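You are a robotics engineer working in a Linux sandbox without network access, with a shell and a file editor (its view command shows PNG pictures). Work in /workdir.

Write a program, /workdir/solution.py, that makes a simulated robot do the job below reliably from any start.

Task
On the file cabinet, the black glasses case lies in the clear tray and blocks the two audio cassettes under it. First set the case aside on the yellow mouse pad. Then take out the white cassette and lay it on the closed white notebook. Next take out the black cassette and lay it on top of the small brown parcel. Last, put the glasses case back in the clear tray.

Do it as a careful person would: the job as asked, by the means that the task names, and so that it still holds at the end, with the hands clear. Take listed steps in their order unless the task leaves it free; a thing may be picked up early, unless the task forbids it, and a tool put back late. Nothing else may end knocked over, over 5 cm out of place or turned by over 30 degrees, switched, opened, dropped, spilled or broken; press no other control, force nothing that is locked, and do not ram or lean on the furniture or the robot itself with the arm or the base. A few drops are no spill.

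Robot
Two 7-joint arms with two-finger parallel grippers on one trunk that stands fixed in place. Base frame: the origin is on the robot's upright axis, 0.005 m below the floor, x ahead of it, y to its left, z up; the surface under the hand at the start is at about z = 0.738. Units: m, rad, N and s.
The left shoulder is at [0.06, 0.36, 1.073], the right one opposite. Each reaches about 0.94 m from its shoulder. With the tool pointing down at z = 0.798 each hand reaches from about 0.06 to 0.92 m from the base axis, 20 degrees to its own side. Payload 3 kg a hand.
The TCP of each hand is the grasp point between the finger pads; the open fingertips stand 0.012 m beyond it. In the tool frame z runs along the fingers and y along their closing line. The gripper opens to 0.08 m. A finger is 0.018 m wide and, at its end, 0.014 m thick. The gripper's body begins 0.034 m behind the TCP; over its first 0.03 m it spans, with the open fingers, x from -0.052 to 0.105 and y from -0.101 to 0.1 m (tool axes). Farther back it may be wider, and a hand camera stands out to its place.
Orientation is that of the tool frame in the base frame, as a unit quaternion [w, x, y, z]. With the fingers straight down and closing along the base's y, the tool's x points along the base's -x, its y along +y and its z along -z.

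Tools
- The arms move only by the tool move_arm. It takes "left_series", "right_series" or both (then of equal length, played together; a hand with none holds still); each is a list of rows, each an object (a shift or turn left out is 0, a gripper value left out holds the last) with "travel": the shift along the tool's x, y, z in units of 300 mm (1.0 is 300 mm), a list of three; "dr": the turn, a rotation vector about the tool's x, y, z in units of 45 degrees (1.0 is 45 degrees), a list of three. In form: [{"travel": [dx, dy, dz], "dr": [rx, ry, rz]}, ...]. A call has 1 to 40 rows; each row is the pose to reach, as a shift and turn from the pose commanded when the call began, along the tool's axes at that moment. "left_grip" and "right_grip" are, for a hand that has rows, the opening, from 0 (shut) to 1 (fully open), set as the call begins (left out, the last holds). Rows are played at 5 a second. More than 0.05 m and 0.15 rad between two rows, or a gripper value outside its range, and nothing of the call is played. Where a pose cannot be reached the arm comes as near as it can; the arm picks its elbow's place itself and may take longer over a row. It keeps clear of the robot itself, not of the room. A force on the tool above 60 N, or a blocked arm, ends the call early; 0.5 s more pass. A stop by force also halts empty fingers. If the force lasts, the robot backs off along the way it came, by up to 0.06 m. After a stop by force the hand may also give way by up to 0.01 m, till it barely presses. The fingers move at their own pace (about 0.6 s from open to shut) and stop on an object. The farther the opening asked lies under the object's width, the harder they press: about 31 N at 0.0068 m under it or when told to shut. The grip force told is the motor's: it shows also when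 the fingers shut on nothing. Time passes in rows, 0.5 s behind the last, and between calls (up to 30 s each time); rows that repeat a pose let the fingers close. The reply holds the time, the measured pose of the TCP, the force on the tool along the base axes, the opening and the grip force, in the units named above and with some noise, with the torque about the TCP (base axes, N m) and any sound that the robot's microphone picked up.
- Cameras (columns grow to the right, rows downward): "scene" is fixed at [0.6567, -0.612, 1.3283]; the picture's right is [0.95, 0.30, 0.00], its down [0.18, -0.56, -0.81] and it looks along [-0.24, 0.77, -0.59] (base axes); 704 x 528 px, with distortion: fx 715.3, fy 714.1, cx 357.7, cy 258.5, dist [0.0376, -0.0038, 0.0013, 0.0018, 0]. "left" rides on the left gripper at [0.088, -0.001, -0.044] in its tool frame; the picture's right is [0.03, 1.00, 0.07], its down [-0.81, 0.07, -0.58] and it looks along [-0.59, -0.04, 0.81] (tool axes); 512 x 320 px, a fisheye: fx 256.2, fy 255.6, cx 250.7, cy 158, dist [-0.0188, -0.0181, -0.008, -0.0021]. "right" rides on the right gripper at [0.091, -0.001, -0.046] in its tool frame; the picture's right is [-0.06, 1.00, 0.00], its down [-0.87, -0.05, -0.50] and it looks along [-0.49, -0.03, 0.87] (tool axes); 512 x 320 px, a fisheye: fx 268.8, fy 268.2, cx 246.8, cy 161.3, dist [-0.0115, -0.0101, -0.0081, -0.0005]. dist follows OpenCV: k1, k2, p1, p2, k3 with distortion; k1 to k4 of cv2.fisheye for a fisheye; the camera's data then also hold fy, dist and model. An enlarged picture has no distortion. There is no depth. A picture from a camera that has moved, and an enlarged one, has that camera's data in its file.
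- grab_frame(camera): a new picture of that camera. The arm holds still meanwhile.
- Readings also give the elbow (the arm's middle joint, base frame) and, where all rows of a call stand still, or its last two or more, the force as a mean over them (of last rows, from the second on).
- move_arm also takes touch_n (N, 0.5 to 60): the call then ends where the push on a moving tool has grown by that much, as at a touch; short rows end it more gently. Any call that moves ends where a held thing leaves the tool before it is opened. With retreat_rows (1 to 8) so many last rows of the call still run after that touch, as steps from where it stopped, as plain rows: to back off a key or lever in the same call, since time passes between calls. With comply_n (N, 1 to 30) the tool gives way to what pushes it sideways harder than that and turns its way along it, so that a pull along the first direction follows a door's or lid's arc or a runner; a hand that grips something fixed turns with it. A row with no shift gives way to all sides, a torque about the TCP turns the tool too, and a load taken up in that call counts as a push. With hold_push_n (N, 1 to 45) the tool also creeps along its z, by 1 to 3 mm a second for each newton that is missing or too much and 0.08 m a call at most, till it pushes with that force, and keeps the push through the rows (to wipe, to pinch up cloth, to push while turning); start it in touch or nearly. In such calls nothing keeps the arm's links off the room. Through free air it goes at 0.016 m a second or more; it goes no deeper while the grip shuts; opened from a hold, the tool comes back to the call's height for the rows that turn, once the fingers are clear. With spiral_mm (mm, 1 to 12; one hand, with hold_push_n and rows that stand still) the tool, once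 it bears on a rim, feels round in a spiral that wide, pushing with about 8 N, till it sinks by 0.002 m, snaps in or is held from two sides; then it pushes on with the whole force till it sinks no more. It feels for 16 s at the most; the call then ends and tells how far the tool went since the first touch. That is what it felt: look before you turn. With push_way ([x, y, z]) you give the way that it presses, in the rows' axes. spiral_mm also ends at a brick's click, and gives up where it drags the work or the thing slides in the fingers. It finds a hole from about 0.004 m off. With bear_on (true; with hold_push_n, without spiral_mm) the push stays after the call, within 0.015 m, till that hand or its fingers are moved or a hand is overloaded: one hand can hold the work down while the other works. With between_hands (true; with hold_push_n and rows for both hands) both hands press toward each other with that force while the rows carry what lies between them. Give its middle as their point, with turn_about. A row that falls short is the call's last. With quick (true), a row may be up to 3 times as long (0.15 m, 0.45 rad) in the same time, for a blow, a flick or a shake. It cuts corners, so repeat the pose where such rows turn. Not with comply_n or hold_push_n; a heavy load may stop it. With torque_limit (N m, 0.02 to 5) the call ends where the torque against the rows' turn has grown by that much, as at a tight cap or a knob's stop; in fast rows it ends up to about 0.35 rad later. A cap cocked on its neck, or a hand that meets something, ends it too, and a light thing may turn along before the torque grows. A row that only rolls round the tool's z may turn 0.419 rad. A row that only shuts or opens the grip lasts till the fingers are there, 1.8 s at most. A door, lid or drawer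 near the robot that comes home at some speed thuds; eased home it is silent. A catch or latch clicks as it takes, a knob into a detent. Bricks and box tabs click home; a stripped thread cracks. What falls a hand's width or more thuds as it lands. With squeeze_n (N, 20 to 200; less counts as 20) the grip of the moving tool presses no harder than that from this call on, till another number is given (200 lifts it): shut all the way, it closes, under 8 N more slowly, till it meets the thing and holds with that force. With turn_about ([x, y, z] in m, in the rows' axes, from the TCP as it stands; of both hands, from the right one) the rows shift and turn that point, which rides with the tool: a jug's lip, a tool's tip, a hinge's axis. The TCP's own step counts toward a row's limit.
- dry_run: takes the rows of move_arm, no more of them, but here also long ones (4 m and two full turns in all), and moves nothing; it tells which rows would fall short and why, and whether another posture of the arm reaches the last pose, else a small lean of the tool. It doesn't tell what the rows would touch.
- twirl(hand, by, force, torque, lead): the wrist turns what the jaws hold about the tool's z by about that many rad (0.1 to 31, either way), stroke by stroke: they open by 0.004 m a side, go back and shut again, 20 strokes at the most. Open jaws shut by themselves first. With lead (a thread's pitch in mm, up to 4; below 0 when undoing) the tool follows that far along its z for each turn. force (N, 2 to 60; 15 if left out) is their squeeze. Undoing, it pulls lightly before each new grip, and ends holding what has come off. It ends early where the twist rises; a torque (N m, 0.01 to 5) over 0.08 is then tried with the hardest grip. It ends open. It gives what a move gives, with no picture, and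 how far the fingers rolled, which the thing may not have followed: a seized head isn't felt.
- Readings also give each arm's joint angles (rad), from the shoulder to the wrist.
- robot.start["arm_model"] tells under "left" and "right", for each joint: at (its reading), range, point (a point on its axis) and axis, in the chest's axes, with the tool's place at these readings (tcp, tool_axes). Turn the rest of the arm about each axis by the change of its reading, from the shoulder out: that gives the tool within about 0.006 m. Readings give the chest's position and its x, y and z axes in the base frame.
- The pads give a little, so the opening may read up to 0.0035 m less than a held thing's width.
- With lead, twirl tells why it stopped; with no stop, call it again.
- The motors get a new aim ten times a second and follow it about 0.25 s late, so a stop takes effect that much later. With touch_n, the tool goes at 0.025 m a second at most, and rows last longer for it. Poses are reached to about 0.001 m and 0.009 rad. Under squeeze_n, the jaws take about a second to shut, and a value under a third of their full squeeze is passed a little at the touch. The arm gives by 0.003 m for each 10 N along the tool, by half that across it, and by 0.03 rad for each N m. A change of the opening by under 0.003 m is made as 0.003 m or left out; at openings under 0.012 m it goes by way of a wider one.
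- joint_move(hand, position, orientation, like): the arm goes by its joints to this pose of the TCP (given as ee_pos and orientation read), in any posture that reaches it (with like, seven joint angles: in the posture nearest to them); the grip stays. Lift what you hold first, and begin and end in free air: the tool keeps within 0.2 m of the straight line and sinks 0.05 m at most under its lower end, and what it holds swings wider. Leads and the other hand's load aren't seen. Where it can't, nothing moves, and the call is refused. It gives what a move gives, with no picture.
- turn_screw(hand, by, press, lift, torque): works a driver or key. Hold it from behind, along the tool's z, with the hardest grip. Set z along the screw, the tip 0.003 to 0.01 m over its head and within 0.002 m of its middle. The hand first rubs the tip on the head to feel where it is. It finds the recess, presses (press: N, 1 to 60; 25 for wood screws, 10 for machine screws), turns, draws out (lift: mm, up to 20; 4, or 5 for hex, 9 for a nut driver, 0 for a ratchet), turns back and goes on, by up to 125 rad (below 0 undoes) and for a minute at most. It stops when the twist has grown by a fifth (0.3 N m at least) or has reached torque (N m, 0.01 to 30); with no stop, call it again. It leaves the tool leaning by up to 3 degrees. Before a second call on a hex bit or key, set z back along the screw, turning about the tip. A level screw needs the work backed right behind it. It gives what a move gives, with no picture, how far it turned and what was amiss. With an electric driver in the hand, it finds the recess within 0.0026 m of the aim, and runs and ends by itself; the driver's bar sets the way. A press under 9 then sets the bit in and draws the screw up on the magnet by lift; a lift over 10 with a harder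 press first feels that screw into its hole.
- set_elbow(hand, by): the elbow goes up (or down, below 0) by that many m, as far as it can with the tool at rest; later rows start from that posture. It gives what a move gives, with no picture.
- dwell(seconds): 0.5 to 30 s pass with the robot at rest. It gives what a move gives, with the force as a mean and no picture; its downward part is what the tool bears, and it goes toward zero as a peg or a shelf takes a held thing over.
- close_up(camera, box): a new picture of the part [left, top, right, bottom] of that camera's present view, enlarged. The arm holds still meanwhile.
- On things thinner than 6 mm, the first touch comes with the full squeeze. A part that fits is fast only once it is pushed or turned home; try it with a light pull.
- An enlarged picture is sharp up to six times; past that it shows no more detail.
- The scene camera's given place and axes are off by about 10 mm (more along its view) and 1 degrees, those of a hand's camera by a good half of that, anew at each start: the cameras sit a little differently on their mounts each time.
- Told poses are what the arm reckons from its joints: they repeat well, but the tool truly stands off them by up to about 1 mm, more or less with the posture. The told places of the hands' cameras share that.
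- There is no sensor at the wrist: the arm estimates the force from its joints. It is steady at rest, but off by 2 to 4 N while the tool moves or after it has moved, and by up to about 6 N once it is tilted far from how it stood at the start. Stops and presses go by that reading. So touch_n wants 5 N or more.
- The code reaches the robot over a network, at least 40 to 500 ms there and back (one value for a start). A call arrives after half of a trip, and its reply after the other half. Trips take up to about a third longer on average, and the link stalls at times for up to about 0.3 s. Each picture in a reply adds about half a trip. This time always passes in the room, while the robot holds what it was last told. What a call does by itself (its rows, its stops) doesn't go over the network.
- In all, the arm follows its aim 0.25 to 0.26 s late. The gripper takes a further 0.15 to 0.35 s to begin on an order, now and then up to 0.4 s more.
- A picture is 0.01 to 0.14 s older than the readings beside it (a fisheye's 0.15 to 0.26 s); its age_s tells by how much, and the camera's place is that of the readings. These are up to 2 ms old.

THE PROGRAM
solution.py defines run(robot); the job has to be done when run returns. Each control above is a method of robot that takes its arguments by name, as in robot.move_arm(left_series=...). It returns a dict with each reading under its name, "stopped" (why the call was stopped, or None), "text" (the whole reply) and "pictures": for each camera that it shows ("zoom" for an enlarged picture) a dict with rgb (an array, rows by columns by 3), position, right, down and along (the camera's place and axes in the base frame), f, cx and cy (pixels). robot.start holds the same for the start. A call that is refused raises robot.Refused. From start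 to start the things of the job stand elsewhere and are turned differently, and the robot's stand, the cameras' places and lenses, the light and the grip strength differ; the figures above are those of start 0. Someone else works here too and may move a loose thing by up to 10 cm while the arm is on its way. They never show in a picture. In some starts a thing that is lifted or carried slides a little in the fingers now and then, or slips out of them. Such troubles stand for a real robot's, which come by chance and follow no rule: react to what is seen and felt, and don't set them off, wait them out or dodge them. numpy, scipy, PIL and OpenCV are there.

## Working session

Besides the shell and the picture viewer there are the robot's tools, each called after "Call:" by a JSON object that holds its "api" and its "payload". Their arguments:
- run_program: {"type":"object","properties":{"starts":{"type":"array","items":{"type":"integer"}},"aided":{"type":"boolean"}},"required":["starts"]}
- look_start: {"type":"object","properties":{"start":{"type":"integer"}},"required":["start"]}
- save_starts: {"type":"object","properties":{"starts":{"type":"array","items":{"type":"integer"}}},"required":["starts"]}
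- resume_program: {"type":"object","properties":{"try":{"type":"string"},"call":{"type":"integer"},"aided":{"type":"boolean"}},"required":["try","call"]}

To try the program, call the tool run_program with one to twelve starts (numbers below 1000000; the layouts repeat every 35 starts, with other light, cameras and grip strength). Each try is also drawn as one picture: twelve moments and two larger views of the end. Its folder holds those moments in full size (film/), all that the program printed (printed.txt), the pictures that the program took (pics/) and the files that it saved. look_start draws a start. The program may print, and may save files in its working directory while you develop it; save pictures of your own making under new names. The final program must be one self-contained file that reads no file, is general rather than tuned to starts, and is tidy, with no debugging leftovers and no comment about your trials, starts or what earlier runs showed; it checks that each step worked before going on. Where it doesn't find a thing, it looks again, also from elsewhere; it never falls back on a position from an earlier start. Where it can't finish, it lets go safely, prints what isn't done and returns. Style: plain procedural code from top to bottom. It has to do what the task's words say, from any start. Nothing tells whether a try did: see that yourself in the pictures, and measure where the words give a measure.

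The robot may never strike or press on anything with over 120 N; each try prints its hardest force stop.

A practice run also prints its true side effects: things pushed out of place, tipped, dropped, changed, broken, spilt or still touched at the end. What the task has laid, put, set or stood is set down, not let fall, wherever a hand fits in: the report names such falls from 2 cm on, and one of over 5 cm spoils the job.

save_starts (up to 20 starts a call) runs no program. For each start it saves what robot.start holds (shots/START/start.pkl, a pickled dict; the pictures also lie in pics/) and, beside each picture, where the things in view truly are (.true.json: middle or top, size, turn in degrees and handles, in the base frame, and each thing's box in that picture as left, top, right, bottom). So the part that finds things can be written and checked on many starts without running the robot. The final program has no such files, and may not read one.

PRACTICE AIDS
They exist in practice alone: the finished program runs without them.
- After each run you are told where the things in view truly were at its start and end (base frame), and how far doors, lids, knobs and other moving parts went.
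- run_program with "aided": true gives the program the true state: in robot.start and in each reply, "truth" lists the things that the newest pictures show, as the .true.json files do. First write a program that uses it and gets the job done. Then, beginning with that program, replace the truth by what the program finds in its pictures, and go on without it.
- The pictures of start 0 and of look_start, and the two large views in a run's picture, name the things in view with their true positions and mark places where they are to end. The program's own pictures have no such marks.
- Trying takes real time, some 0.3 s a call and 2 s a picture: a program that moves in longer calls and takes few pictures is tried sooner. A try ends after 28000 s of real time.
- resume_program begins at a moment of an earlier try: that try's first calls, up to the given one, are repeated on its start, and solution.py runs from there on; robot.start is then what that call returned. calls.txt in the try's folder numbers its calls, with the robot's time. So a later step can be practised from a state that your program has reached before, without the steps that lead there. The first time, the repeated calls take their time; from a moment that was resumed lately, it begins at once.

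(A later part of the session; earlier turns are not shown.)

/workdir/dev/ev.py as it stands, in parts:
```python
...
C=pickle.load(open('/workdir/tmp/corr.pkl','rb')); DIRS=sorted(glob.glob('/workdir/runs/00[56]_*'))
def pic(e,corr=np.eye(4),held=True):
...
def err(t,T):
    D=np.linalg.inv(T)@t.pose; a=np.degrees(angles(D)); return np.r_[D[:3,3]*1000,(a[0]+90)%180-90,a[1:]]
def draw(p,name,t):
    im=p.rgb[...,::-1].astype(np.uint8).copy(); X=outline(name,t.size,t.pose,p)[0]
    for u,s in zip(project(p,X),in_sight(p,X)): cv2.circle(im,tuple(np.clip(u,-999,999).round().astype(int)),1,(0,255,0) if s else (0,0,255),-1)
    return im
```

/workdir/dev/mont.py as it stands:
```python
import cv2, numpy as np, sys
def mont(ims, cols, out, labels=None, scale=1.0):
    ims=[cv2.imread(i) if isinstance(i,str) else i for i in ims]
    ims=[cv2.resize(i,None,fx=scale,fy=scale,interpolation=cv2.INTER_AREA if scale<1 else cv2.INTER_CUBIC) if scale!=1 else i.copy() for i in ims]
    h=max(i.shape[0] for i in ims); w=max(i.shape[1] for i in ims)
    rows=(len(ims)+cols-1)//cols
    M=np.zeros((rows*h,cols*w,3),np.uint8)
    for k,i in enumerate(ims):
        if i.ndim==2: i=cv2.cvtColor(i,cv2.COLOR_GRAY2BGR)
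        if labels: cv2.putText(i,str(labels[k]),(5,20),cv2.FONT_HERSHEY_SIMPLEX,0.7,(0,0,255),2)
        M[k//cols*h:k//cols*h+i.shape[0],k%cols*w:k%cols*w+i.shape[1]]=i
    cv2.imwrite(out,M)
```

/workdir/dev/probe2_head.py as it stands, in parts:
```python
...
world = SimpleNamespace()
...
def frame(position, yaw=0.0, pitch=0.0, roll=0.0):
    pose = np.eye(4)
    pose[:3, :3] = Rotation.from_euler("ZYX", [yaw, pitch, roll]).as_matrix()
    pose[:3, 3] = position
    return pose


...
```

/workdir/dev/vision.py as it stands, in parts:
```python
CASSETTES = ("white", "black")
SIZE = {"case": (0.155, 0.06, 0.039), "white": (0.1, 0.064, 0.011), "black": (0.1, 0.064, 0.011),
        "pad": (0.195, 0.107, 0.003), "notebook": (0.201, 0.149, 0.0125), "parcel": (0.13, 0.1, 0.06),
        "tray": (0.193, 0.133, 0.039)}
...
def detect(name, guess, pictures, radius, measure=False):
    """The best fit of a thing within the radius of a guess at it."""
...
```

```bash
cd /workdir && cat dev/vision.py
```

```text
CASSETTES = ("white", "black")
SIZE = {"case": (0.155, 0.06, 0.039), "white": (0.1, 0.064, 0.011), "black": (0.1, 0.064, 0.011),
        "pad": (0.195, 0.107, 0.003), "notebook": (0.201, 0.149, 0.0125), "parcel": (0.13, 0.1, 0.06),
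        "tray": (0.193, 0.133, 0.039)}
GREY = np.full(3, 1 / 3)
TINT = {"case": -GREY, "white": GREY, "black": GREY, "notebook": GREY, "tray": GREY,
        "pad": np.array([0.0, 1.0, -1.0]), "parcel": np.array([1.0, 0.0, -1.0])}
MIN_CONTRAST = {"case": 3, "white": 4, "black": 4, "notebook": 2.5, "tray": 0.8, "pad": 4, "parcel": 3}
STRETCH = (np.array([[1, 0], [0, 1], [0, 0]]), np.array([[1, 0], [1, 0], [1, 0]]))


def project(picture, points):
    local = (points - picture.pose[:3, 3]) @ picture.pose[:3, :3]
    return picture.centre + picture.focal * local[..., :2] / np.maximum(local[..., 2:], 1e-3)


def sample(image, pixels):
    pixels = pixels.astype(np.float32)
    return cv2.remap(image, pixels[..., 0], pixels[..., 1], cv2.INTER_LINEAR, borderMode=cv2.BORDER_REPLICATE)


def in_sight(picture, points):
    """Which points lie within the picture and are not hidden by the robot or what it holds."""
    pixels = project(picture, points)
    seen = np.all((pixels > 3) & (pixels < np.array(picture.rgb.shape[1::-1]) - 4), axis=-1)
    rays = points - picture.pose[:3, 3]
    centres = picture.balls[:, :3] - picture.pose[:3, 3]
    along = unit(rays) @ centres.T
    crossed = (centres**2).sum(1) - along**2 < picture.balls[:, 3] ** 2
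    return seen & ~np.any(crossed & (along > 0) & (along < np.linalg.norm(rays, axis=-1)[..., None]), axis=-1)


def spatial(flat, height):
    return np.stack([flat.real, flat.imag, np.broadcast_to(height, flat.shape)], axis=-1)


def ring(length, width, radius=0.0, centre=0j, light=True, count=12):
    """Points and tangents (complex) round a rounded rectangle; the lighter side is on the left."""
    side = (np.arange(count) + 0.5) / count
    points, tangents = [], []
    for quarter, (out, across) in enumerate([(length, width), (width, length)] * 2):
        turn = 1j**quarter
        if across > 2 * radius:
            points.append(turn * (out / 2 + 1j * (side - 0.5) * (across - 2 * radius) * 0.95))
            tangents.append(np.full(count, turn * 1j))
        if radius:
            arc = np.exp(0.5j * np.pi * side[1::3])
            points.append(turn * (complex(out / 2 - radius, across / 2 - radius) + radius * arc))
            tangents.append(turn * arc * 1j)
    return np.array([centre + np.concatenate(points), np.concatenate(tangents) * (1 if light else -1)])


def stroke(start, end, count=12):
    return np.array([np.linspace(start, end, count + 2)[1:-1], np.full(count, (end - start) / abs(end - start))])


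def cassette_face(name):
    """The edges printed on a cassette: window, hubs, stripe, and head guard or label."""
    edges = [ring(0.06, 0.0154, 0.0077, light=False), stroke(-0.045 + 0.0131j, 0.045 + 0.0131j)]
    edges += [ring(0.013, 0.013, 0.0065, centre=x) for x in (-0.021, 0.021)]
    edges = [edge[:, np.abs(edge[0].imag - 0.0075) > 0.002] for edge in edges]
    if name == "white":
        edges += [stroke(-0.035 - 0.031j, -0.03 - 0.0176j, 5), stroke(-0.03 - 0.0176j, 0.03 - 0.0176j, 20),
                  stroke(0.03 - 0.0176j, 0.035 - 0.031j, 5)]
    else:
        edges += [ring(0.091, 0.0414, centre=0.0065j)]
    return np.hstack(edges)


def case_silhouette(size, eye):
    """The rim of the case's rounded body as it is seen from the eye."""
    half = size / 2
    toward = unit(eye / half)
    first = unit(np.cross(toward, [0.01, 1, 0.02]))
    around = np.linspace(0, 2 * np.pi, 64, endpoint=False)[:, None]
    outward = np.cos(around) * first + np.sin(around) * np.cross(toward, first)
    angle, step = np.full_like(around, 1.3), 0.65
    for _ in range(9):
        ray = np.cos(angle) * toward + np.sin(angle) * outward
        girth = np.linalg.norm(ray[:, 1:], 2.9, axis=1, keepdims=True)
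        points = half * ray / (np.abs(ray[:, :1]) ** 4.5 + girth**4.5) ** (1 / 4.5)
        normals = np.sign(ray) * np.hstack([np.abs(ray[:, :1]) ** 3.5, girth**1.6 * np.abs(ray[:, 1:]) ** 1.9]) / half
        angle, step = angle + step * np.sign(((eye - points) * normals).sum(1, keepdims=True)), step / 2
    return points, unit(np.cross(eye - points, normals))


def outline(name, size, pose, picture):
    """Points and tangents, in the base frame, of the edges that a thing shows to a camera."""
    eye = apply(np.linalg.inv(pose), picture.pose[:3, 3])
    length, width, height = size
    if name == "case":
        points, tangents = case_silhouette(size, eye)
        return apply(pose, points), tangents @ pose[:3, :3].T
    level = height / 2
    if name in CASSETTES:
        points, tangents = cassette_face(name)
    elif name == "tray":
        points, tangents = np.hstack([ring(length, width, 0.025),
                                      ring(length - 0.015, width - 0.013, 0.02, light=False)])
    elif name == "parcel":
        points, tangents = np.hstack([ring(length, width), ring(0.71 * length, 0.6 * width, light=False)])
    else:
        points, tangents = ring(length, width, count=20)
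    if name in ("pad", "parcel"):
        side_seen = ((complex(*eye[:2]) - points) / tangents).imag < 0
        level = np.where(side_seen & ((points / tangents).imag < 0), -level, level)
    return apply(pose, spatial(points, level)), spatial(tangents, 0) @ pose[:3, :3].T


def find_edges(name, picture, points, tangents, reach):
    """The picture's edges within reach (m) of an outline: their planes through the camera, and their contrast."""
    pixels = project(picture, points)
    ahead = unit(project(picture, points + 1e-4 * tangents) - pixels)
    across = ahead[:, ::-1] * [-1, 1]
    reach = np.clip(reach * picture.focal / np.linalg.norm(points.mean(0) - picture.pose[:3, 3]), 2, 40)
    steps = np.arange(-reach - 3, reach + 3, 0.5)
    line = pixels[:, None] + steps[:, None] * across[:, None]
    profile = np.mean([sample(picture.rgb, line + k * ahead[:, None]) for k in (-1.5, 0, 1.5)], axis=0) @ TINT[name]
    fall = -2 * ndimage.gaussian_filter1d(profile, 2, axis=1, order=1)
    best = np.argmax((fall * np.exp(-0.5 * (steps / reach) ** 2))[:, 4:-4], axis=1) + 4
    before, peak, after = (fall[np.arange(len(best)), best + k] for k in (-1, 0, 1))
    shift = steps[best] + 0.5 * np.clip(0.5 * (after - before) / np.maximum(2 * peak - before - after, 1e-6), -1, 1)
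    found = pixels + shift[:, None] * across - picture.centre
    planes = np.column_stack([across, -(found * across).sum(1) / picture.focal])
    return unit(planes) @ picture.pose[:3, :3].T, peak


def fit(name, thing, pictures, reaches, slack):
    """Fit a thing's outline to the pictures' edges.

    slack tells how far each of these may change: place (3), turn (3), length and width (2),
    and the camera's place (3) and turn (3). Returns the fitted thing and the camera's change.
    """
    pose, size, total = thing.pose.copy(), thing.size.copy(), np.zeros(14)
    for reach in reaches:
        change = frame(total[8:11], *total[:10:-1])
        slopes, gaps, hits = [], [], []
        for picture in pictures:
            picture = SimpleNamespace(**{**vars(picture), "pose": picture.pose @ change})
            points, tangents = outline(name, size, pose, picture)
            planes, contrast = find_edges(name, picture, points, tangents, reach)
            rays, arms, axes = points - picture.pose[:3, 3], points - pose[:3, 3], picture.pose[:3, :3]
            stretch = (planes @ pose[:3, :3]) * (arms @ pose[:3, :3]) @ STRETCH[name == "case"]
            blur = (0.0004 + np.linalg.norm(rays, axis=1) * (0.001 + 0.3 / picture.focal))[:, None]
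            slope = np.hstack([planes, np.cross(arms, planes), stretch, -planes @ axes, np.cross(planes, rays) @ axes])
            gap = (planes * rays / blur).sum(1)
            seen, clear = in_sight(picture, points), contrast > MIN_CONTRAST[name]
            slopes.append((slope * slack / blur)[seen & clear])
            gaps.append(gap[seen & clear])
            hits.append((clear * np.exp(-gap**2 / 8))[seen])
        slopes, gaps, hits = np.vstack(slopes), np.concatenate(gaps), np.concatenate(hits)
        step = np.zeros(14)
        for tolerance in (8, 4, 2, 1, 1):
            weights = 0.1 / (1 + ((gaps + slopes @ step) / tolerance) ** 2)
            step = -np.linalg.solve(slopes.T * weights @ slopes + np.eye(14),
                                    slopes.T * weights @ gaps + total / np.maximum(slack, 1e-9))
        step *= slack
        total += step
        pose[:3, 3] += step[:3]
        pose[:3, :3] = Rotation.from_rotvec(step[3:6]).as_matrix() @ pose[:3, :3]
        size *= 1 + STRETCH[name == "case"] @ step[6:8]
    support = hits.sum() / max(len(hits), 0.7 * len(points))
    return SimpleNamespace(pose=pose, size=size, support=support), frame(total[8:11], *total[:10:-1])


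def candidates(name, size, picture, centre, radius):
    """The level poses near the centre at which a thing's outline matches the picture best."""
    cell = 0.0015 if name in CASSETTES else 0.003
    count = fft.next_fast_len(int(2 * (radius + 0.7 * size[0]) / cell))
    line = (np.arange(count) - count // 2) * cell
    grid = line + 1j * line[:, None]
    plane = centre + spatial(grid, 0)
    eye = picture.pose[:3, 3]
    smooth = cv2.GaussianBlur(picture.rgb @ TINT[name], (0, 0), 0.4 * cell * picture.focal / np.linalg.norm(eye - centre))
    along_y, along_x = np.gradient(cv2.GaussianBlur(sample(smooth, project(picture, plane)), (0, 0), 0.8))
    slope = along_x + 1j * along_y
    slope *= cv2.resize(in_sight(picture, plane[2::4, 2::4]).astype(float), (count, count))
    slope = ndimage.gaussian_filter(slope / (np.abs(slope) + MIN_CONTRAST[name]), 0.8)
    spectrum = fft.fft2(slope)
    yaws = np.radians(np.arange(0, 360, 8) if name in CASSETTES else np.arange(0, 180, 4))
    best, best_yaw = np.full(grid.shape, -1.0), np.zeros(grid.shape)
    for yaw in yaws:
        points, tangents = outline(name, size, frame(centre, yaw), picture)
        flat = eye + (points - eye) * (centre[2] - eye[2]) / (points[:, 2:] - eye[2]) - centre
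        columns, rows = (np.round(flat[:, :2] / cell).astype(int) % count).T
        pattern = np.zeros(grid.shape, complex)
        np.add.at(pattern, (rows, columns), (1j * tangents[:, 0] - tangents[:, 1]) / len(points))
        score = fft.ifft2(spectrum * fft.fft2(pattern).conj()).real
        best, best_yaw = np.maximum(best, score), np.where(score > best, yaw, best_yaw)
    best[np.abs(grid) > radius] = -1
    poses = []
    for _ in range(3):
        peak = np.unravel_index(np.argmax(best), best.shape)
        poses.append(frame(plane[peak], best_yaw[peak]))
        best[np.abs(grid - grid[peak]) < 0.012] = -1
    return poses


def slack_of(name, measure=False):
    loose = name in CASSETTES or name == "case"
    rise, tilt = (0.015, 0.2) if loose else (0, 0)
    return np.array([0.05, 0.05, rise, tilt, tilt, 0.3, *[0.04 * measure] * 2, *[0] * 6])


def detect(name, guess, pictures, radius, measure=False):
    """The best fit of a thing within the radius of a guess at it."""
    slack = slack_of(name, measure)
    coarse = 0.003 if name in CASSETTES else 0.008
    fits = []
    for picture in pictures:
        for pose in [guess.pose] + candidates(name, guess.size, picture, guess.pose[:3, 3], radius):
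            thing = fit(name, SimpleNamespace(pose=pose, size=guess.size), [picture], [coarse, coarse / 2], slack)[0]
            fits.append(fit(name, thing, pictures, [coarse, 0.003, 0.002, 0.002], slack)[0])
    world.fits = fits
    return max(fits, key=lambda thing: thing.support)


def raised_points(pictures):
    """Points of whatever stands up from the cabinet, by matching pictures taken side by side."""
    main = pictures[0]
    eye = main.pose[:3, 3]
    shape = main.rgb.shape[1::-1]
    pixels = np.stack(np.meshgrid(*map(np.arange, shape)), axis=-1)
    rays = np.dstack([(pixels - main.centre) / main.focal, np.ones(shape[::-1])]) @ main.pose[:3, :3].T
    rays /= np.maximum(-rays[..., 2:], 0.05)
    details = [cv2.GaussianBlur(p.rgb, (0, 0), 0.7) - cv2.GaussianBlur(p.rgb, (0, 0), 2) for p in pictures]
    drops = 1 / np.linspace(1 / eye[2], 1 / (eye[2] - world.top - 0.36), 100)
    costs = []
    for drop in drops:
        misfit = sum(cv2.absdiff(sample(detail, project(picture, eye + drop * rays)), details[0])
                     for picture, detail in zip(pictures[1:], details[1:]))
        costs.append(cv2.blur(cv2.cvtColor(misfit, cv2.COLOR_RGB2GRAY), (5, 5)))
    costs = np.array(costs)
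    best, lowest = costs.argmin(0), costs.min(0)
    costs[np.abs(np.arange(len(drops), dtype=np.int8)[:, None, None] - best.astype(np.int8)) <= 3] = np.inf
    points = (eye + drops[best][..., None] * rays)[(costs.min(0) > 1.4 * lowest + 0.5) & (best < len(drops) - 1)]
    points = points[(points[:, 2] > world.top + 0.025) & (np.linalg.norm(points - eye, axis=1) < 0.9)]
    points = points[in_sight(main, points)]
    return points[cKDTree(points).query_ball_point(points, 0.012, return_length=True) >= 14]
```

```bash
cd /workdir && cat dev/collect.py && cat dev/ev.py && cat dev/ev1.py
```

```text
import pickle
LOG = []
def box_points(thing):
    axes = [np.linspace(-s / 2, s / 2, int(s / 0.012) + 2) for s in thing.size]
    return apply(thing.pose, np.stack(np.meshgrid(*axes), -1).reshape(-1, 3))

def obstacles(*ignored):
    return cKDTree(np.vstack([world.clutter] + [box_points(t) for n, t in world.things.items() if n not in ignored]))

def clearance(tree, balls):
    return float(np.min(tree.query(balls[:, :3], distance_upper_bound=0.16)[0].clip(0, 0.16) - balls[:, 3]))

def held_balls(pose):
    if world.held is None:
        return np.zeros((0, 4))
    name, grasp = world.held
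    L, W, H = world.things[name].size
    r = max(H / 2, 0.008)
    pts = [(x, y, 0) for x in np.linspace(-L/2 + r, L/2 - r, 8) for y in np.linspace(-W/2 + r, W/2 - r, 5)]
    return np.column_stack([apply(pose @ np.linalg.inv(grasp), pts), np.full(len(pts), r + 0.002)])

def travel(hand, goal):
    start = tcp(hand)
    tree = obstacles(world.held[0] if world.held else None)
    def room(pose):
        return clearance(tree, np.vstack([arm_balls(hand, pose, opening(hand)), held_balls(pose)]))
    wanted = min(0.02, room(start) - 0.003, room(goal) - 0.003)
    routes = []
    for height in np.arange(min(start[2, 3], goal[2, 3], world.top + 0.36), world.top + 0.38, 0.02):
        corners = [start]
        for end in (start, goal):
            corner = raised(end, max(0, height - end[2, 3]))
            short = np.clip(-spare_reach(hand, corner), 0, 0.05)
            corner[:3, 3] += short * unit(SHOULDER[hand] - corner[:3, 3])
            corners.append(corner)
        corners.append(goal)
        route = [p for a, b in zip(corners, corners[1:]) for p in between(a, b, 0.03)]
        routes.append((min(map(room, route)), route))
        if routes[-1][0] >= wanted:
            break
    best, route = max(routes, key=lambda r: r[0])
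    if best < 0.01: print('tight route', round(best, 3))
    return play(hand, route + [goal] * 2)

def watch_pose(hand):
    position = np.array([0.36, 0.9 * SHOULDER[hand][1], 1.17])
    return tool_pose(position, np.arctan2(*(WORK_MIDDLE - position)[1::-1]), 0.25)

def view_pose(hand, target, yaw, lean, distance):
    pose = tool_pose(np.zeros(3), yaw, lean)
    pose[:3, 3] = target - apply(pose @ world.mount[hand], [0, 0, distance])
    return pose

def camera_pose(picture):
    pose = frame(picture["position"])
    pose[:3, :3] = np.column_stack([picture["right"], picture["down"], picture["along"]])
    return pose

def snap(hand, centre, radius, tag):
    lens = world.robot.start["pictures"][hand]
    x, y, z = apply(np.linalg.inv(tcp(hand) @ world.mount[hand]), centre)
    middle = np.array([lens["cx"], lens["cy"]]) + lens["f"] * np.arctan2(np.hypot(x, y), z) * unit(np.array([x, y]))
    half = lens["f"] * np.arctan(radius / np.linalg.norm([x, y, z])) * np.array([1, 0.5])
    limit = np.array(lens["rgb"].shape[1::-1])
    middle = np.clip(middle, half, limit - half)
    box = [int(v) for v in np.r_[middle - half, middle + half]]
    r = world.robot.close_up(camera=hand, box=box)
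    LOG.append(dict(tag=tag, hand=hand, pic=r['pictures']['zoom'], truth=r['truth'], reading={k: v for k, v in world.reading.items() if k not in ('text', 'pictures', 'truth')}, held=world.held, holder=world.holder, box=box))
    learn(r['truth'])
    LOG[-1]['things'] = {n: (t.pose.copy(), t.size.copy()) for n, t in world.things.items()}

NAMES = {'glasses case': 'case', 'mouse pad': 'pad', 'notebook': 'notebook', 'small parcel': 'parcel', 'clear tray': 'tray'}
def learn(truth):
    cas = [t for t in truth if t['name'] == 'audio cassette']
    named = [(NAMES[t['name']], t) for t in truth if t['name'] in NAMES]
    if len(cas) == 2:
        named += list(zip(('white', 'black'), cas))
    elif cas and 'white' in world.things:
        def where(n): return tcp(world.holder)[:3, 3] if world.held and world.held[0] == n else world.things[n].pose[:3, 3]
        named.append((min(('white', 'black'), key=lambda n: np.linalg.norm(where(n) - cas[0]['centre'])), cas[0]))
    for n, t in named:
        size, yaw = np.array(t['size']), np.radians(t['yaw'])
        if size[0] < size[1]: size, yaw = size[[1, 0, 2]], yaw + np.pi / 2
        if n in world.things and not (world.held and world.held[0] == n):
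            d = np.linalg.norm(world.things[n].pose[:3, 3] - t['centre'])
            if d > 0.004: print('  MOVED', n, round(d, 3), 't', world.reading['t'], 'tilt', t['tilt'], 'yaw', t['yaw'], np.degrees(angles(world.things[n].pose)[0]).round())
        world.things[n] = SimpleNamespace(pose=frame(t['centre'], yaw), size=size, tilt=t['tilt'])
    for t in truth:
        if t['name'] not in NAMES and t['name'] not in ('audio cassette', 'writing pad') and 'size' in t and 'centre' in t and max(t['size']) < 0.3:
            key = (t['name'], round(t['centre'][0], 2), round(t['centre'][1], 2))
            if key not in world.known:
                world.known.add(key)
                top = t['foot_top_z'][1]; s = t['size'][:2] if t['name'] != 'lid' else (0.09, 0.09)
                if top > 0.75: world.clutter = np.vstack([world.clutter, box_points(SimpleNamespace(pose=frame([*t['centre'][:2], (top + .73) / 2], np.radians(t['yaw'])), size=[*s, top - .73]))])

def grasp_pose(name, flip, lean, shift):
    height = -0.001 if name == "case" else 0.0055 - 0.008 + TIP * np.cos(lean) + 0.007 * abs(np.sin(lean))
    return frame(np.zeros(3), flip) @ tool_pose([-shift, 0, height], 0, lean)

def pose_cost(hand, pose, tree):
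    spare = spare_reach(hand, pose)
    if spare < 0: return np.inf
    room = min(clearance(tree, arm_balls(hand, raised(pose, h))) for h in (0, 0.05))
    return 30 * max(0, 0.015 - spare) + 3 * (max(0, 0.03 - room) / 0.03) ** 2 + 0.2 * (1 + wrist(hand, pose)[1] @ pose[:3, 0])

def lay_options(name, place):
    P = world.things[place]; T = world.things[name]
    z = -P.size[2] / 2 + 0.004 if place == 'tray' else P.size[2] / 2
    turns = (0, np.pi) if name == 'case' else np.arange(0, 6.28, np.pi / 12)
    return [(P.pose @ frame([0, 0, z + T.size[2] / 2], a), 0.2 * abs(np.sin(2 * a)) + 0.2 * abs(np.sin(a))) for a in turns]

def best_lay(hand, name, place, grasp, tree):
    return min(((pose_cost(hand, p @ grasp, tree) + c, p) for p, c in lay_options(name, place)), key=lambda o: o[0])

def plan(name, place):
    tree = obstacles(name, 'tray', 'white', 'black', 'pad', 'notebook', place)
    out = []
    for hand, flip, lean, shift in itertools.product(HANDS, (0, np.pi), np.radians([0, 6, 12, 18]), (0, 0.01, 0.02, 0.03)):
        g = grasp_pose(name, flip, lean, shift)
        cost = pose_cost(hand, world.things[name].pose @ g, tree) + 3 * lean + 1000 * shift**2 + 10 * shift + 0.3 * (hand == 'left')
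        if cost < np.inf:
            out.append((cost + best_lay(hand, name, place, g, tree)[0], hand, g, lean, shift))
    return min(out, key=lambda o: o[0])

def look(hand, name, tag):
    c = world.things[name].pose[:3, 3].copy()
    snap(hand, c, 0.13, tag + ':' + name); snap(OTHER[hand], c, 0.2, tag + ':' + name)

def in_hand(hand, name, g, tag):
    snap(hand, apply(tcp(hand), [0.025, 0, 0.005]), 0.07, tag + ':' + name)
    d = (np.linalg.inv(tcp(hand)) @ world.things[name].pose)[:3, 3] - np.linalg.inv(g)[:3, 3]
    print('  ', tag, 'in-hand shift', (d * 1000).round(1), 'tilt', world.things[name].tilt, 'w', opening(hand))

def transfer(name, place):
    for attempt in range(5):
        cost, hand, g, lean, shift = plan(name, place); to = place
        if cost > 2.5 and name == 'black':
            alt = plan(name, 'white')
            if alt[0] + 1 < cost and np.linalg.norm((world.things['white'].pose - world.things['black'].pose)[:2, 3]) > 0.03: (cost, hand, g, lean, shift), to = alt, 'white'
        print(name, '->', to, hand, 'cost %.2f lean %.0f shift %.3f' % (cost, np.degrees(lean), shift), 't', world.reading['t'])
        world.holder = hand
        if np.linalg.norm((tcp(OTHER[hand]) - watch_pose(OTHER[hand]))[:3, 3]) > 0.02: travel(OTHER[hand], watch_pose(OTHER[hand]))
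        was = world.things[name].pose.copy()
        travel(hand, raised(was @ g, 0.08)); look(hand, name, 'pre')
        if np.linalg.norm((was - world.things[name].pose)[:3, 3]) > 0.005: continue
        G = world.things[name].pose @ g
        if name == 'case':
            glide(hand, raised(G, 0.035), width=OPEN); s = feel(hand, G, 0.004)
        else:
            set_grip(hand, 0.071); glide(hand, raised(G, 0.014)); s = feel(hand, raised(G, 0.004))
            set_grip(hand, 0.067); s = (s, feel(hand, G))
        print('   down', s, ((tcp(hand) - G)[:3, 3] * 1000).round(1), opening(hand))
        set_grip(hand, 0); print('   grip', opening(hand), world.things[name].size[1], world.reading[hand + '_grip_force'])
        world.held = (name, g)
        def lost():
            if opening(hand) > 0.04 and not world.reading['stopped']: return False
            print('   LOST?', world.reading['t'], world.reading['stopped'], opening(hand), world.reading['text'].split('chest axes')[1].split('\n')[1:])
            set_grip(hand, 0)
            if opening(hand) > 0.04: return False
            world.held = None; glide(hand, raised(tcp(hand), 0.05)); set_grip(hand, OPEN); look(hand, name, 'lost'); look(hand, name, 'lost'); return True
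        glide(hand, raised(G, 0.06), 0.015)
        if lost(): continue
        in_hand(hand, name, g, 'lifted')
        for k in range(3):
            was = world.things[to].pose.copy()
            goal = best_lay(hand, name, to, g, obstacles(name, 'tray', 'white', 'black', 'pad', 'notebook', to))[1]
            travel(hand, raised(goal @ g, 0.07))
            if lost(): break
            look(hand, to, 'over')
            if np.linalg.norm((was - world.things[to].pose)[:3, 3]) < 0.003: break
        if world.held is None: continue
        in_hand(hand, name, g, 'carried')
        glide(hand, raised(goal @ g, 0.045 if to == 'tray' else 0.02), 0.015)
        if lost(): continue
        s = feel(hand, raised(goal @ g, -0.008)); print('   set', s, ((tcp(hand) - goal @ g)[:3, 3] * 1000).round(1))
        set_grip(hand, opening(hand) + 0.009); world.held = None; world.things[name].pose = goal
        glide(hand, raised(tcp(hand), 0.09), 0.015); look(hand, name, 'after')
        if to == place and np.linalg.norm((goal - world.things[name].pose)[:3, 3]) < 0.015: return

def run(robot):
    world.robot, world.reading, world.things, world.held, world.holder = robot, robot.start, {}, None, None
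    world.clutter, world.known, world.top = np.zeros((1, 3)), set(), 0.738
    world.mount = {h: np.linalg.inv(tcp(h)) @ camera_pose(robot.start['pictures'][h]) for h in HANDS}
    learn(robot.start['truth'])
    try:
        for h in HANDS:
            up = raised(tcp(h), 1.12 - tcp(h)[2, 3])
            play(h, between(tcp(h), up) + between(up, watch_pose(h)) + [watch_pose(h)] * 2)
        for h in HANDS: snap(h, WORK_MIDDLE, 0.5, 'first')
        mid = np.mean([world.things[n].pose[:3, 3] for n in ('pad', 'tray', 'parcel')], 0)
        base = tool_pose([mid[0] - 0.1, mid[1], 1.22], 0, -0.15)
        for d in ((0, 0), (0, -0.07), (-0.07, 0), (0, 0.07)):
            glide('right', frame([*d, 0]) @ base); snap('right', apply(tcp('right') @ world.mount['right'], [0, 0, 1]), 1.0, 'survey')
        pad = world.things['pad'].pose[:3, 3]
        for h in HANDS[::-1]:
            travel(OTHER[h], watch_pose(OTHER[h]))
            for yaw, lean, dist in ((0, -0.35, 0.4), (-1.3, 0, 0.36), (-1.3, -0.1, 0.2), (0, 0.1, 0.2), (0, -0.5, 0.2), (1.3, -0.1, 0.2), (1.3, 0, 0.36)):
                for extra in np.arange(0, 0.3, 0.03):
                    p = view_pose(h, pad, bearing(h, pad) + yaw, lean, dist + extra)
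                    if spare_reach(h, p) > 0 and clearance(obstacles(), arm_balls(h, p, OPEN)) > 0.03:
                        travel(h, p); snap(h, pad, 0.135, 'calib')
                        e = np.linalg.norm((tcp(h) - p)[:3, 3])
                        if e > 0.004 or world.reading['stopped']: print('calib short', h, yaw, lean, e, world.reading['stopped'])
                        break
        for name, place in (('case', 'pad'), ('white', 'notebook'), ('black', 'parcel'), ('case', 'tray')):
            transfer(name, place)
        travel(world.holder, watch_pose(world.holder))
        for h in HANDS: snap(h, WORK_MIDDLE, 0.4, 'last')
    finally:
        pickle.dump(LOG, open('log.pkl', 'wb'))
import pickle,glob,sys,time
sys.path.insert(0,'/workdir/dev')
from mont import mont
exec(open('/workdir/dev/motion.py').read()+open('/workdir/dev/vision.py').read())
np.set_printoptions(precision=1,suppress=True,linewidth=170)
C=pickle.load(open('/workdir/tmp/corr.pkl','rb')); DIRS=sorted(glob.glob('/workdir/runs/00[56]_*'))
def pic(e,corr=np.eye(4),held=True):
    p=e['pic']; T=frame(p['position']); T[:3,:3]=Rotation.from_matrix(np.column_stack([p['right'],p['down'],p['along']])).as_matrix()
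    world.reading=e['reading']
    B=np.vstack([arm_balls(h,tcp(h),opening(h)) for h in HANDS]); B=B[np.linalg.norm(B[:,:3]-T[:3,3],axis=1)>B[:,3]+0.02]
    if e['held'] and held:
        name,g=e['held']; L,W,H=SIZE[name]; r=max(H/2,0.008)
        pts=[(x,y,0) for x in np.linspace(-L/2+r,L/2-r,8) for y in np.linspace(-W/2+r,W/2-r,5)]
        B=np.vstack([B,np.column_stack([apply(tcp(e['holder'])@np.linalg.inv(g),pts),np.full(40,r+.002)])])
    return SimpleNamespace(rgb=p['rgb'].astype(np.float32),pose=T@corr,focal=p['f'],centre=np.array([p['cx'],p['cy']]),balls=B)
def err(t,T):
    D=np.linalg.inv(T)@t.pose; a=np.degrees(angles(D)); return np.r_[D[:3,3]*1000,(a[0]+90)%180-90,a[1:]]
def draw(p,name,t):
    im=p.rgb[...,::-1].astype(np.uint8).copy(); X=outline(name,t.size,t.pose,p)[0]
    for u,s in zip(project(p,X),in_sight(p,X)): cv2.circle(im,tuple(np.clip(u,-999,999).round().astype(int)),1,(0,255,0) if s else (0,0,255),-1)
    return im
from ev import *
ims=[]
for d in DIRS:
    L=pickle.load(open(d+'/log.pkl','rb')); F=[e for e in L if e['tag']=='first']; S=[e for e in L if e['tag']=='survey']
    Th=S[0]['things']; top=Th['pad'][0][2,3]-.0015; world.top=top; t0=time.time()
    g=lambda n,z,c=WORK_MIDDLE: SimpleNamespace(pose=frame([*c[:2],z]),size=np.array(SIZE[n]))
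    t=detect('pad',g('pad',.7395),[pic(F[0])],0.42,True); s='%s pad %.2f %s'%(d[-7:],t.support,err(t,Th['pad'][0])[[0,1,3]])
    P=[pic(e,C[d,e['hand']]) for e in S]
    for n,z in (('case',.049),('notebook',.006),('parcel',.03),('tray',.0235)):
        t=detect(n,g(n,top+z),P[:1],0.42,True); sec=max([f.support for f in world.fits if np.linalg.norm((f.pose-t.pose)[:2,3])>0.03],default=0)
        s+=' | %s %.2f/%.2f %s'%(n[:4],t.support,sec,np.r_[err(t,Th[n][0])[[0,1,3]],(t.size-Th[n][1])[:2]*1000].round().astype(int))
    t1=time.time(); X=raised_points(P); print(s,'%.1f %.1f'%(t1-t0,time.time()-t1))
    gx,gy=np.meshgrid(np.arange(0.25,1.2,.002),np.arange(.6,-.45,-.002)); im=sample(P[0].rgb,project(P[0],np.dstack([gx,gy,gx*0+top])))[...,::-1].astype(np.uint8).copy()
    X=X[np.argsort(X[:,2])]; col=cv2.applyColorMap(np.clip((X[:,2]-top)/.3*255,0,255).astype(np.uint8)[:,None],cv2.COLORMAP_JET)[:,0]
    for x,c in zip(X,col): cv2.circle(im,(int((x[0]-.25)/.002),int((.6-x[1])/.002)),1,c.tolist(),-1)
    ims.append(im)
mont(ims,5,'/workdir/tmp/a.png',[d[-7:] for d in DIRS],0.8)
```

View /workdir/start0/pics/000_scene.png

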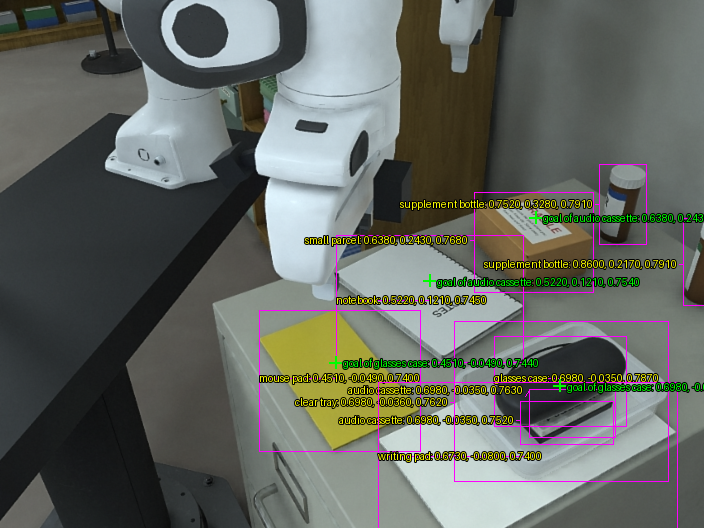

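```bash
cd /workdir/dev && cat > v1.py <<'EOF'
from ev import *
d=DIRS[3]; L=pickle.load(open(d+'/log.pkl','rb'))
print(d,[ (e['tag'],e['hand'][0]) for e in L])
E=[e for e in L if e['tag'] not in ('calib','survey')][:30]
mont([e['pic']['rgb'][...,::-1] for e in E],6,'/workdir/tmp/a.png',[e['tag']+e['hand'][0] for e in E],0.6)
EOF
python v1.py
```

```text
/workdir/runs/006_start13 [('first', 'r'), ('first', 'l'), ('survey', 'r'), ('survey', 'r'), ('survey', 'r'), ('survey', 'r'), ('calib', 'l'), ('calib', 'l'), ('calib', 'l'), ('calib', 'l'), ('calib', 'l'), ('calib', 'l'), ('calib', 'r'), ('calib', 'r'), ('calib', 'r'), ('calib', 'r'), ('calib', 'r'), ('calib', 'r'), ('calib', 'r'), ('pre:case', 'r'), ('pre:case', 'l'), ('lifted:case', 'r'), ('over:pad', 'r'), ('over:pad', 'l'), ('carried:case', 'r'), ('after:case', 'r'), ('after:case', 'l'), ('pre:white', 'r'), ('pre:white', 'l'), ('lifted:white', 'r'), ('over:notebook', 'r'), ('over:notebook', 'l'), ('carried:white', 'r'), ('after:white', 'r'), ('after:white', 'l'), ('pre:black', 'r'), ('pre:black', 'l'), ('lifted:black', 'r'), ('over:parcel', 'r'), ('over:parcel', 'l'), ('carried:black', 'r'), ('after:black', 'r'), ('after:black', 'l'), ('pre:case', 'r'), ('pre:case', 'l'), ('lifted:case', 'r'), ('over:tray', 'r'), ('over:tray', 'l'), ('carried:case', 'r'), ('after:case', 'r'), ('after:case', 'l'), ('last', 'r'), ('last', 'l')]
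```

View /workdir/tmp/a.png

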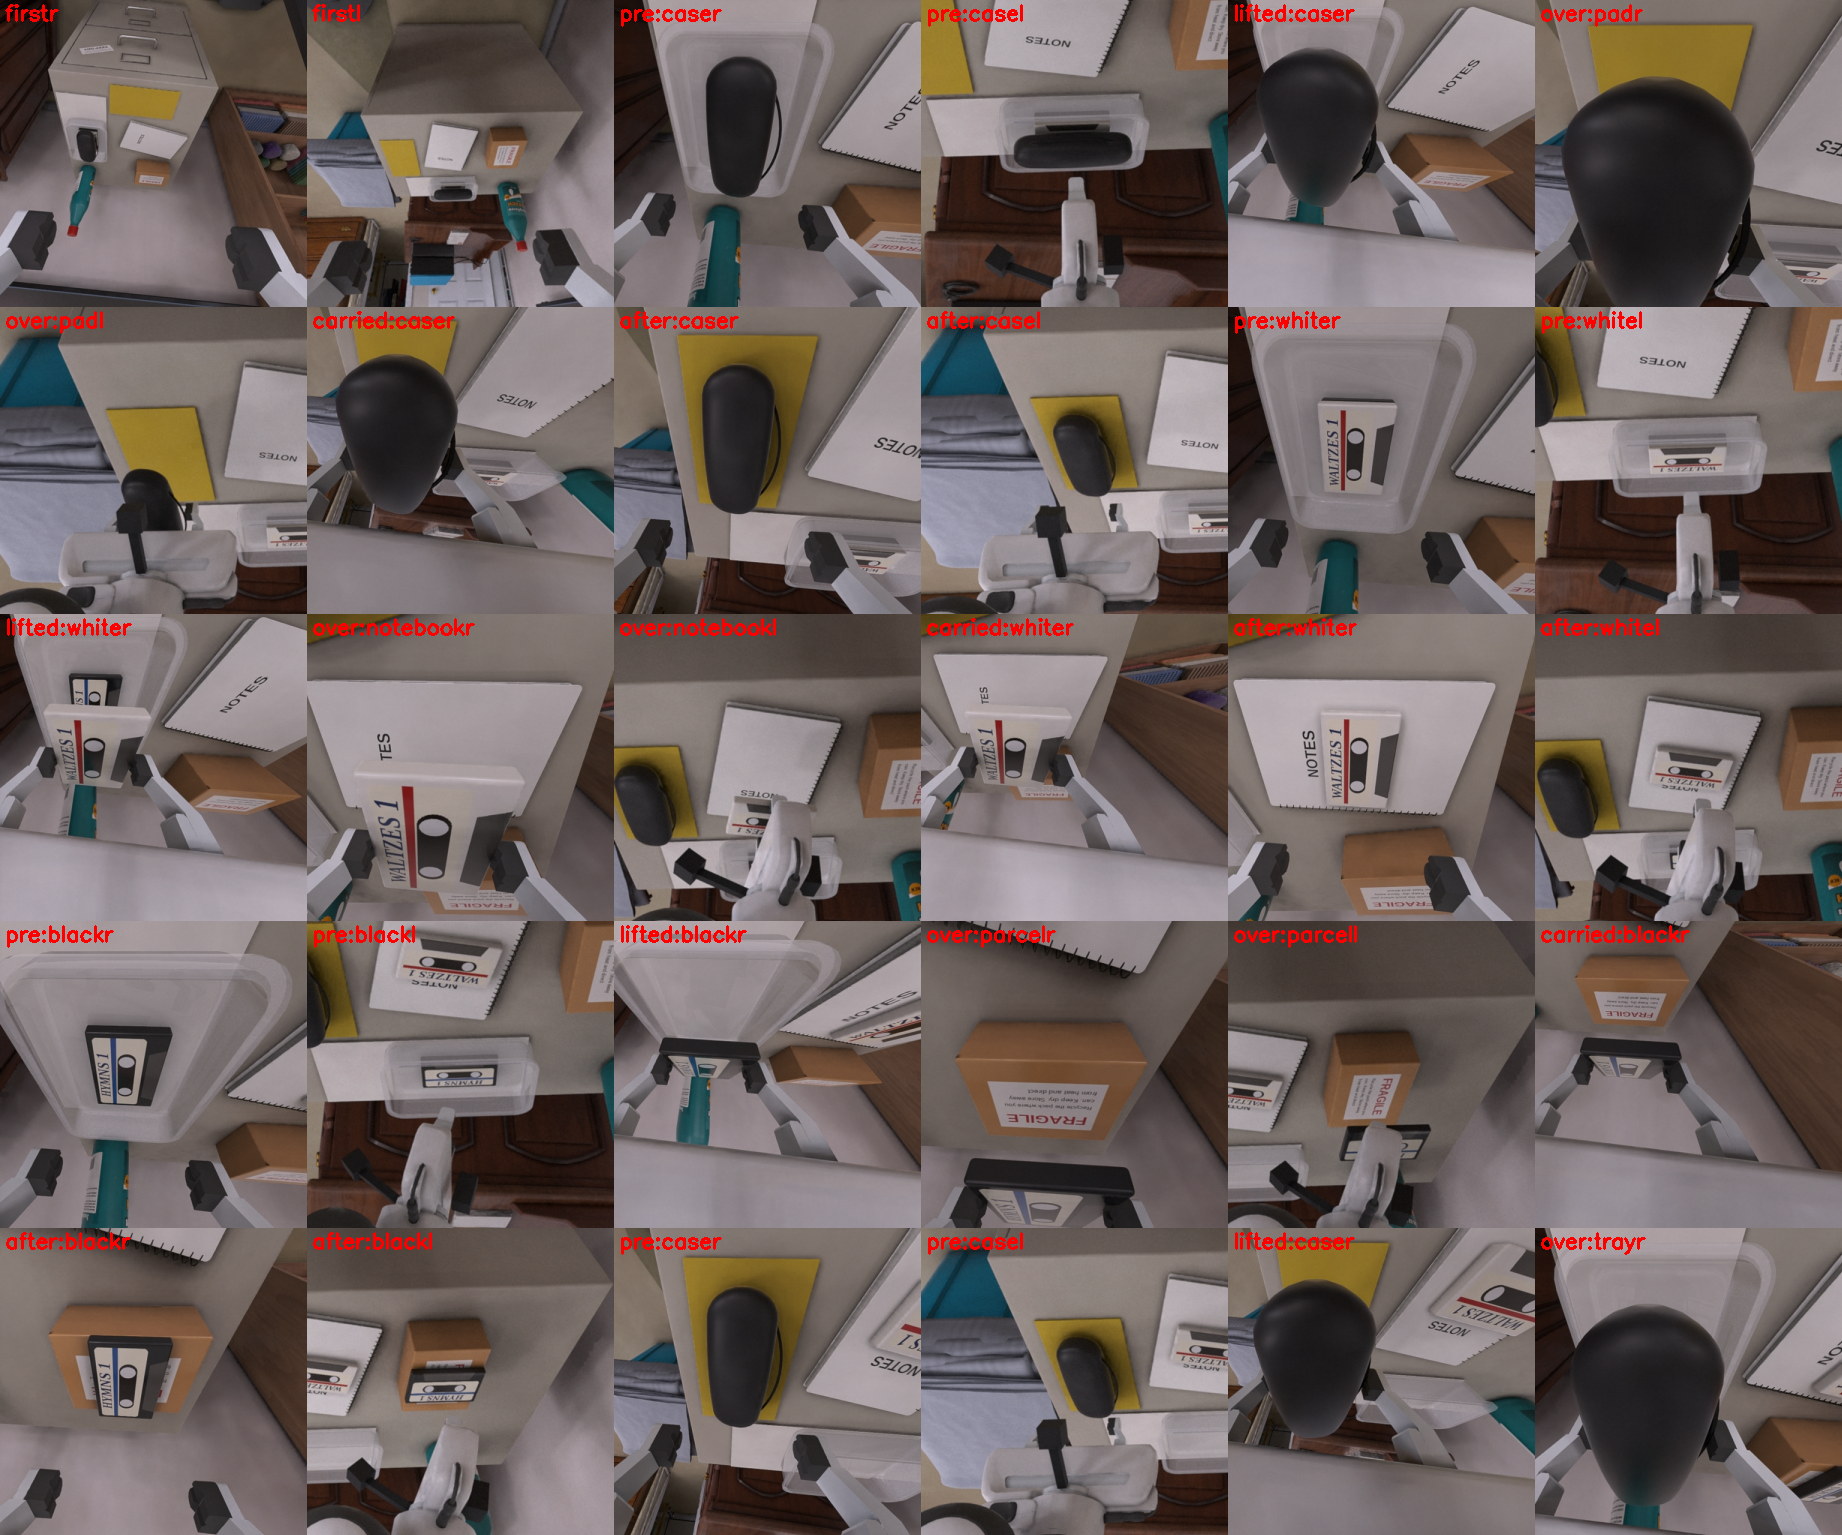

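```bash
cd /workdir/dev && cat > ev2.py <<'EOF'
from ev import *
rng=np.random.default_rng(0)
which=sys.argv[1].split(',')
ims=[];lab=[]
for d in DIRS:
    L=pickle.load(open(d+'/log.pkl','rb'))
    for i,e in enumerate(L[:-1]):
        if e['tag'] in which and L[i+1]['tag']==e['tag'] and e['hand']==e['holder']:
            n=e['tag'].split(':')[1]; T,size=e['things'][n]
            P=[pic(x,C[d,x['hand']]) for x in L[i:i+2]]
            g=SimpleNamespace(pose=frame(T[:3,3]+np.r_[rng.uniform(-.03,.03,2),0],rng.uniform(-3,3)),size=np.array(SIZE[n]))
            t0=time.time(); t=detect(n,g,P,0.11,n not in CASSETTES)
            sec=max([f.support for f in world.fits if np.linalg.norm((f.pose-t.pose)[:2,3])>0.01],default=0)
            print(d[-7:],e['tag'],'%.2f/%.2f'%(t.support,sec),err(t,T),(t.size-size)*1000,'%.1fs'%(time.time()-t0))
            ims+= [draw(p,n,t) for p in P]; lab+=[d[-7:]]*2
mont(ims[:36],6,'/workdir/tmp/a.png',lab,0.6)
EOF
python ev2.py pre:white,pre:black
```

```text
_start6 pre:white 0.95/0.58 [-1.3  0.  -1.2 -0.5  0.2  0.2] [0. 0. 0.] 0.2s
_start6 pre:black 0.93/0.72 [-0.9  0.3 -0.8 -0.5 -0.1  0.6] [0. 0. 0.] 0.2s
_start6 pre:black 0.93/0.66 [ 1.5 -1.1  1.7  0.  -1.5 -0.8] [0. 0. 0.] 0.2s
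start11 pre:white 0.98/0.54 [ 0.6  0.5  0.2 -0.1 -0.1 -0.2] [0. 0. 0.] 0.2s
start11 pre:black 0.98/0.71 [ 0.7  0.5  0.7 -0.  -0.4 -0. ] [0. 0. 0.] 0.2s
start13 pre:white 0.97/0.54 [ 1.2  1.7  0.7  0.  -0.5  0.2] [0. 0. 0.] 0.2s
start13 pre:black 0.97/0.69 [ 1.1  0.7  0.1  0.1 -0.8 -0.2] [0. 0. 0.] 0.2s
start14 pre:white 0.99/0.54 [-0.3  0.8  0.5 -0.1 -0.2  0.1] [0. 0. 0.] 0.2s
start14 pre:black 0.99/0.67 [ 0.4  0.4  1.3 -0.2 -0.5  0.1] [0. 0. 0.] 0.2s
start15 pre:white 0.99/0.54 [ 1.2 -0.7  0.8  0.1 -0.6 -0.1] [0. 0. 0.] 0.2s
start15 pre:black 0.99/0.72 [ 1.  -0.   1.   0.2 -0.8 -0.2] [0. 0. 0.] 0.2s
start16 pre:white 0.99/0.58 [ 1.5 -0.4  0.5 -0.1 -0.4 -0. ] [0. 0. 0.] 0.2s
start16 pre:black 0.99/0.68 [ 1.8 -0.1  0.3  0.1 -0.8 -0.2] [0. 0. 0.] 0.2s
start16 pre:black 0.94/0.70 [-1.  -0.3 -0.9 -0.2  0.5 -0. ] [0. 0. 0.] 0.2s
_start2 pre:white 0.99/0.55 [ 0.4 -0.4  0.3  0.2 -0.4 -0.1] [0. 0. 0.] 0.2s
_start2 pre:black 0.99/0.74 [ 1.1 -0.2  0.1  0.2 -0.7 -0.2] [0. 0. 0.] 0.2s
_start2 pre:black 0.97/0.69 [ 0.4  0.3 -0.4 -0.2  0.3  0.5] [0. 0. 0.] 0.2s
_start3 pre:white 0.98/0.55 [-0.2  0.2  0.4  0.2 -0.2  0.1] [0. 0. 0.] 0.2s
_start3 pre:black 0.97/0.72 [ 0.  -0.1  0.7  0.1 -0.6 -0.2] [0. 0. 0.] 0.2s
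_start3 pre:black 0.99/0.68 [-0.2 -0.4 -1.2 -0.2 -0.  -0.1] [0. 0. 0.] 0.2s
_start5 pre:white 0.99/0.53 [-0.4 -0.2 -0.7 -0.4  0.4  0.1] [0. 0. 0.] 0.2s
_start5 pre:white 0.98/0.53 [-0.3 -0.6 -0.5  0.4  0.3 -0.1] [0. 0. 0.] 0.2s
_start5 pre:black 0.98/0.70 [-0.6  0.2 -0.7 -0.3  0.5 -0. ] [0. 0. 0.] 0.2s
_start5 pre:black 0.98/0.70 [-0.4 -0.8 -0.9  0.   0.2 -0.2] [0. 0. 0.] 0.2s
_start7 pre:white 0.99/0.54 [ 0.5 -0.   0.7  0.4 -0.3  0. ] [0. 0. 0.] 0.2s
_start7 pre:black 0.99/0.70 [ 0.5  0.2  0.4  0.4 -0.4 -0.1] [0. 0. 0.] 0.2s
_start9 pre:white 1.00/0.55 [ 0.2  0.4 -0.6 -0.4 -0.3 -0.1] [0. 0. 0.] 0.2s
_start9 pre:black 0.98/0.65 [ 0.3  0.6 -0.4 -0.1 -0.2 -0.3] [0. 0. 0.] 0.2s
```

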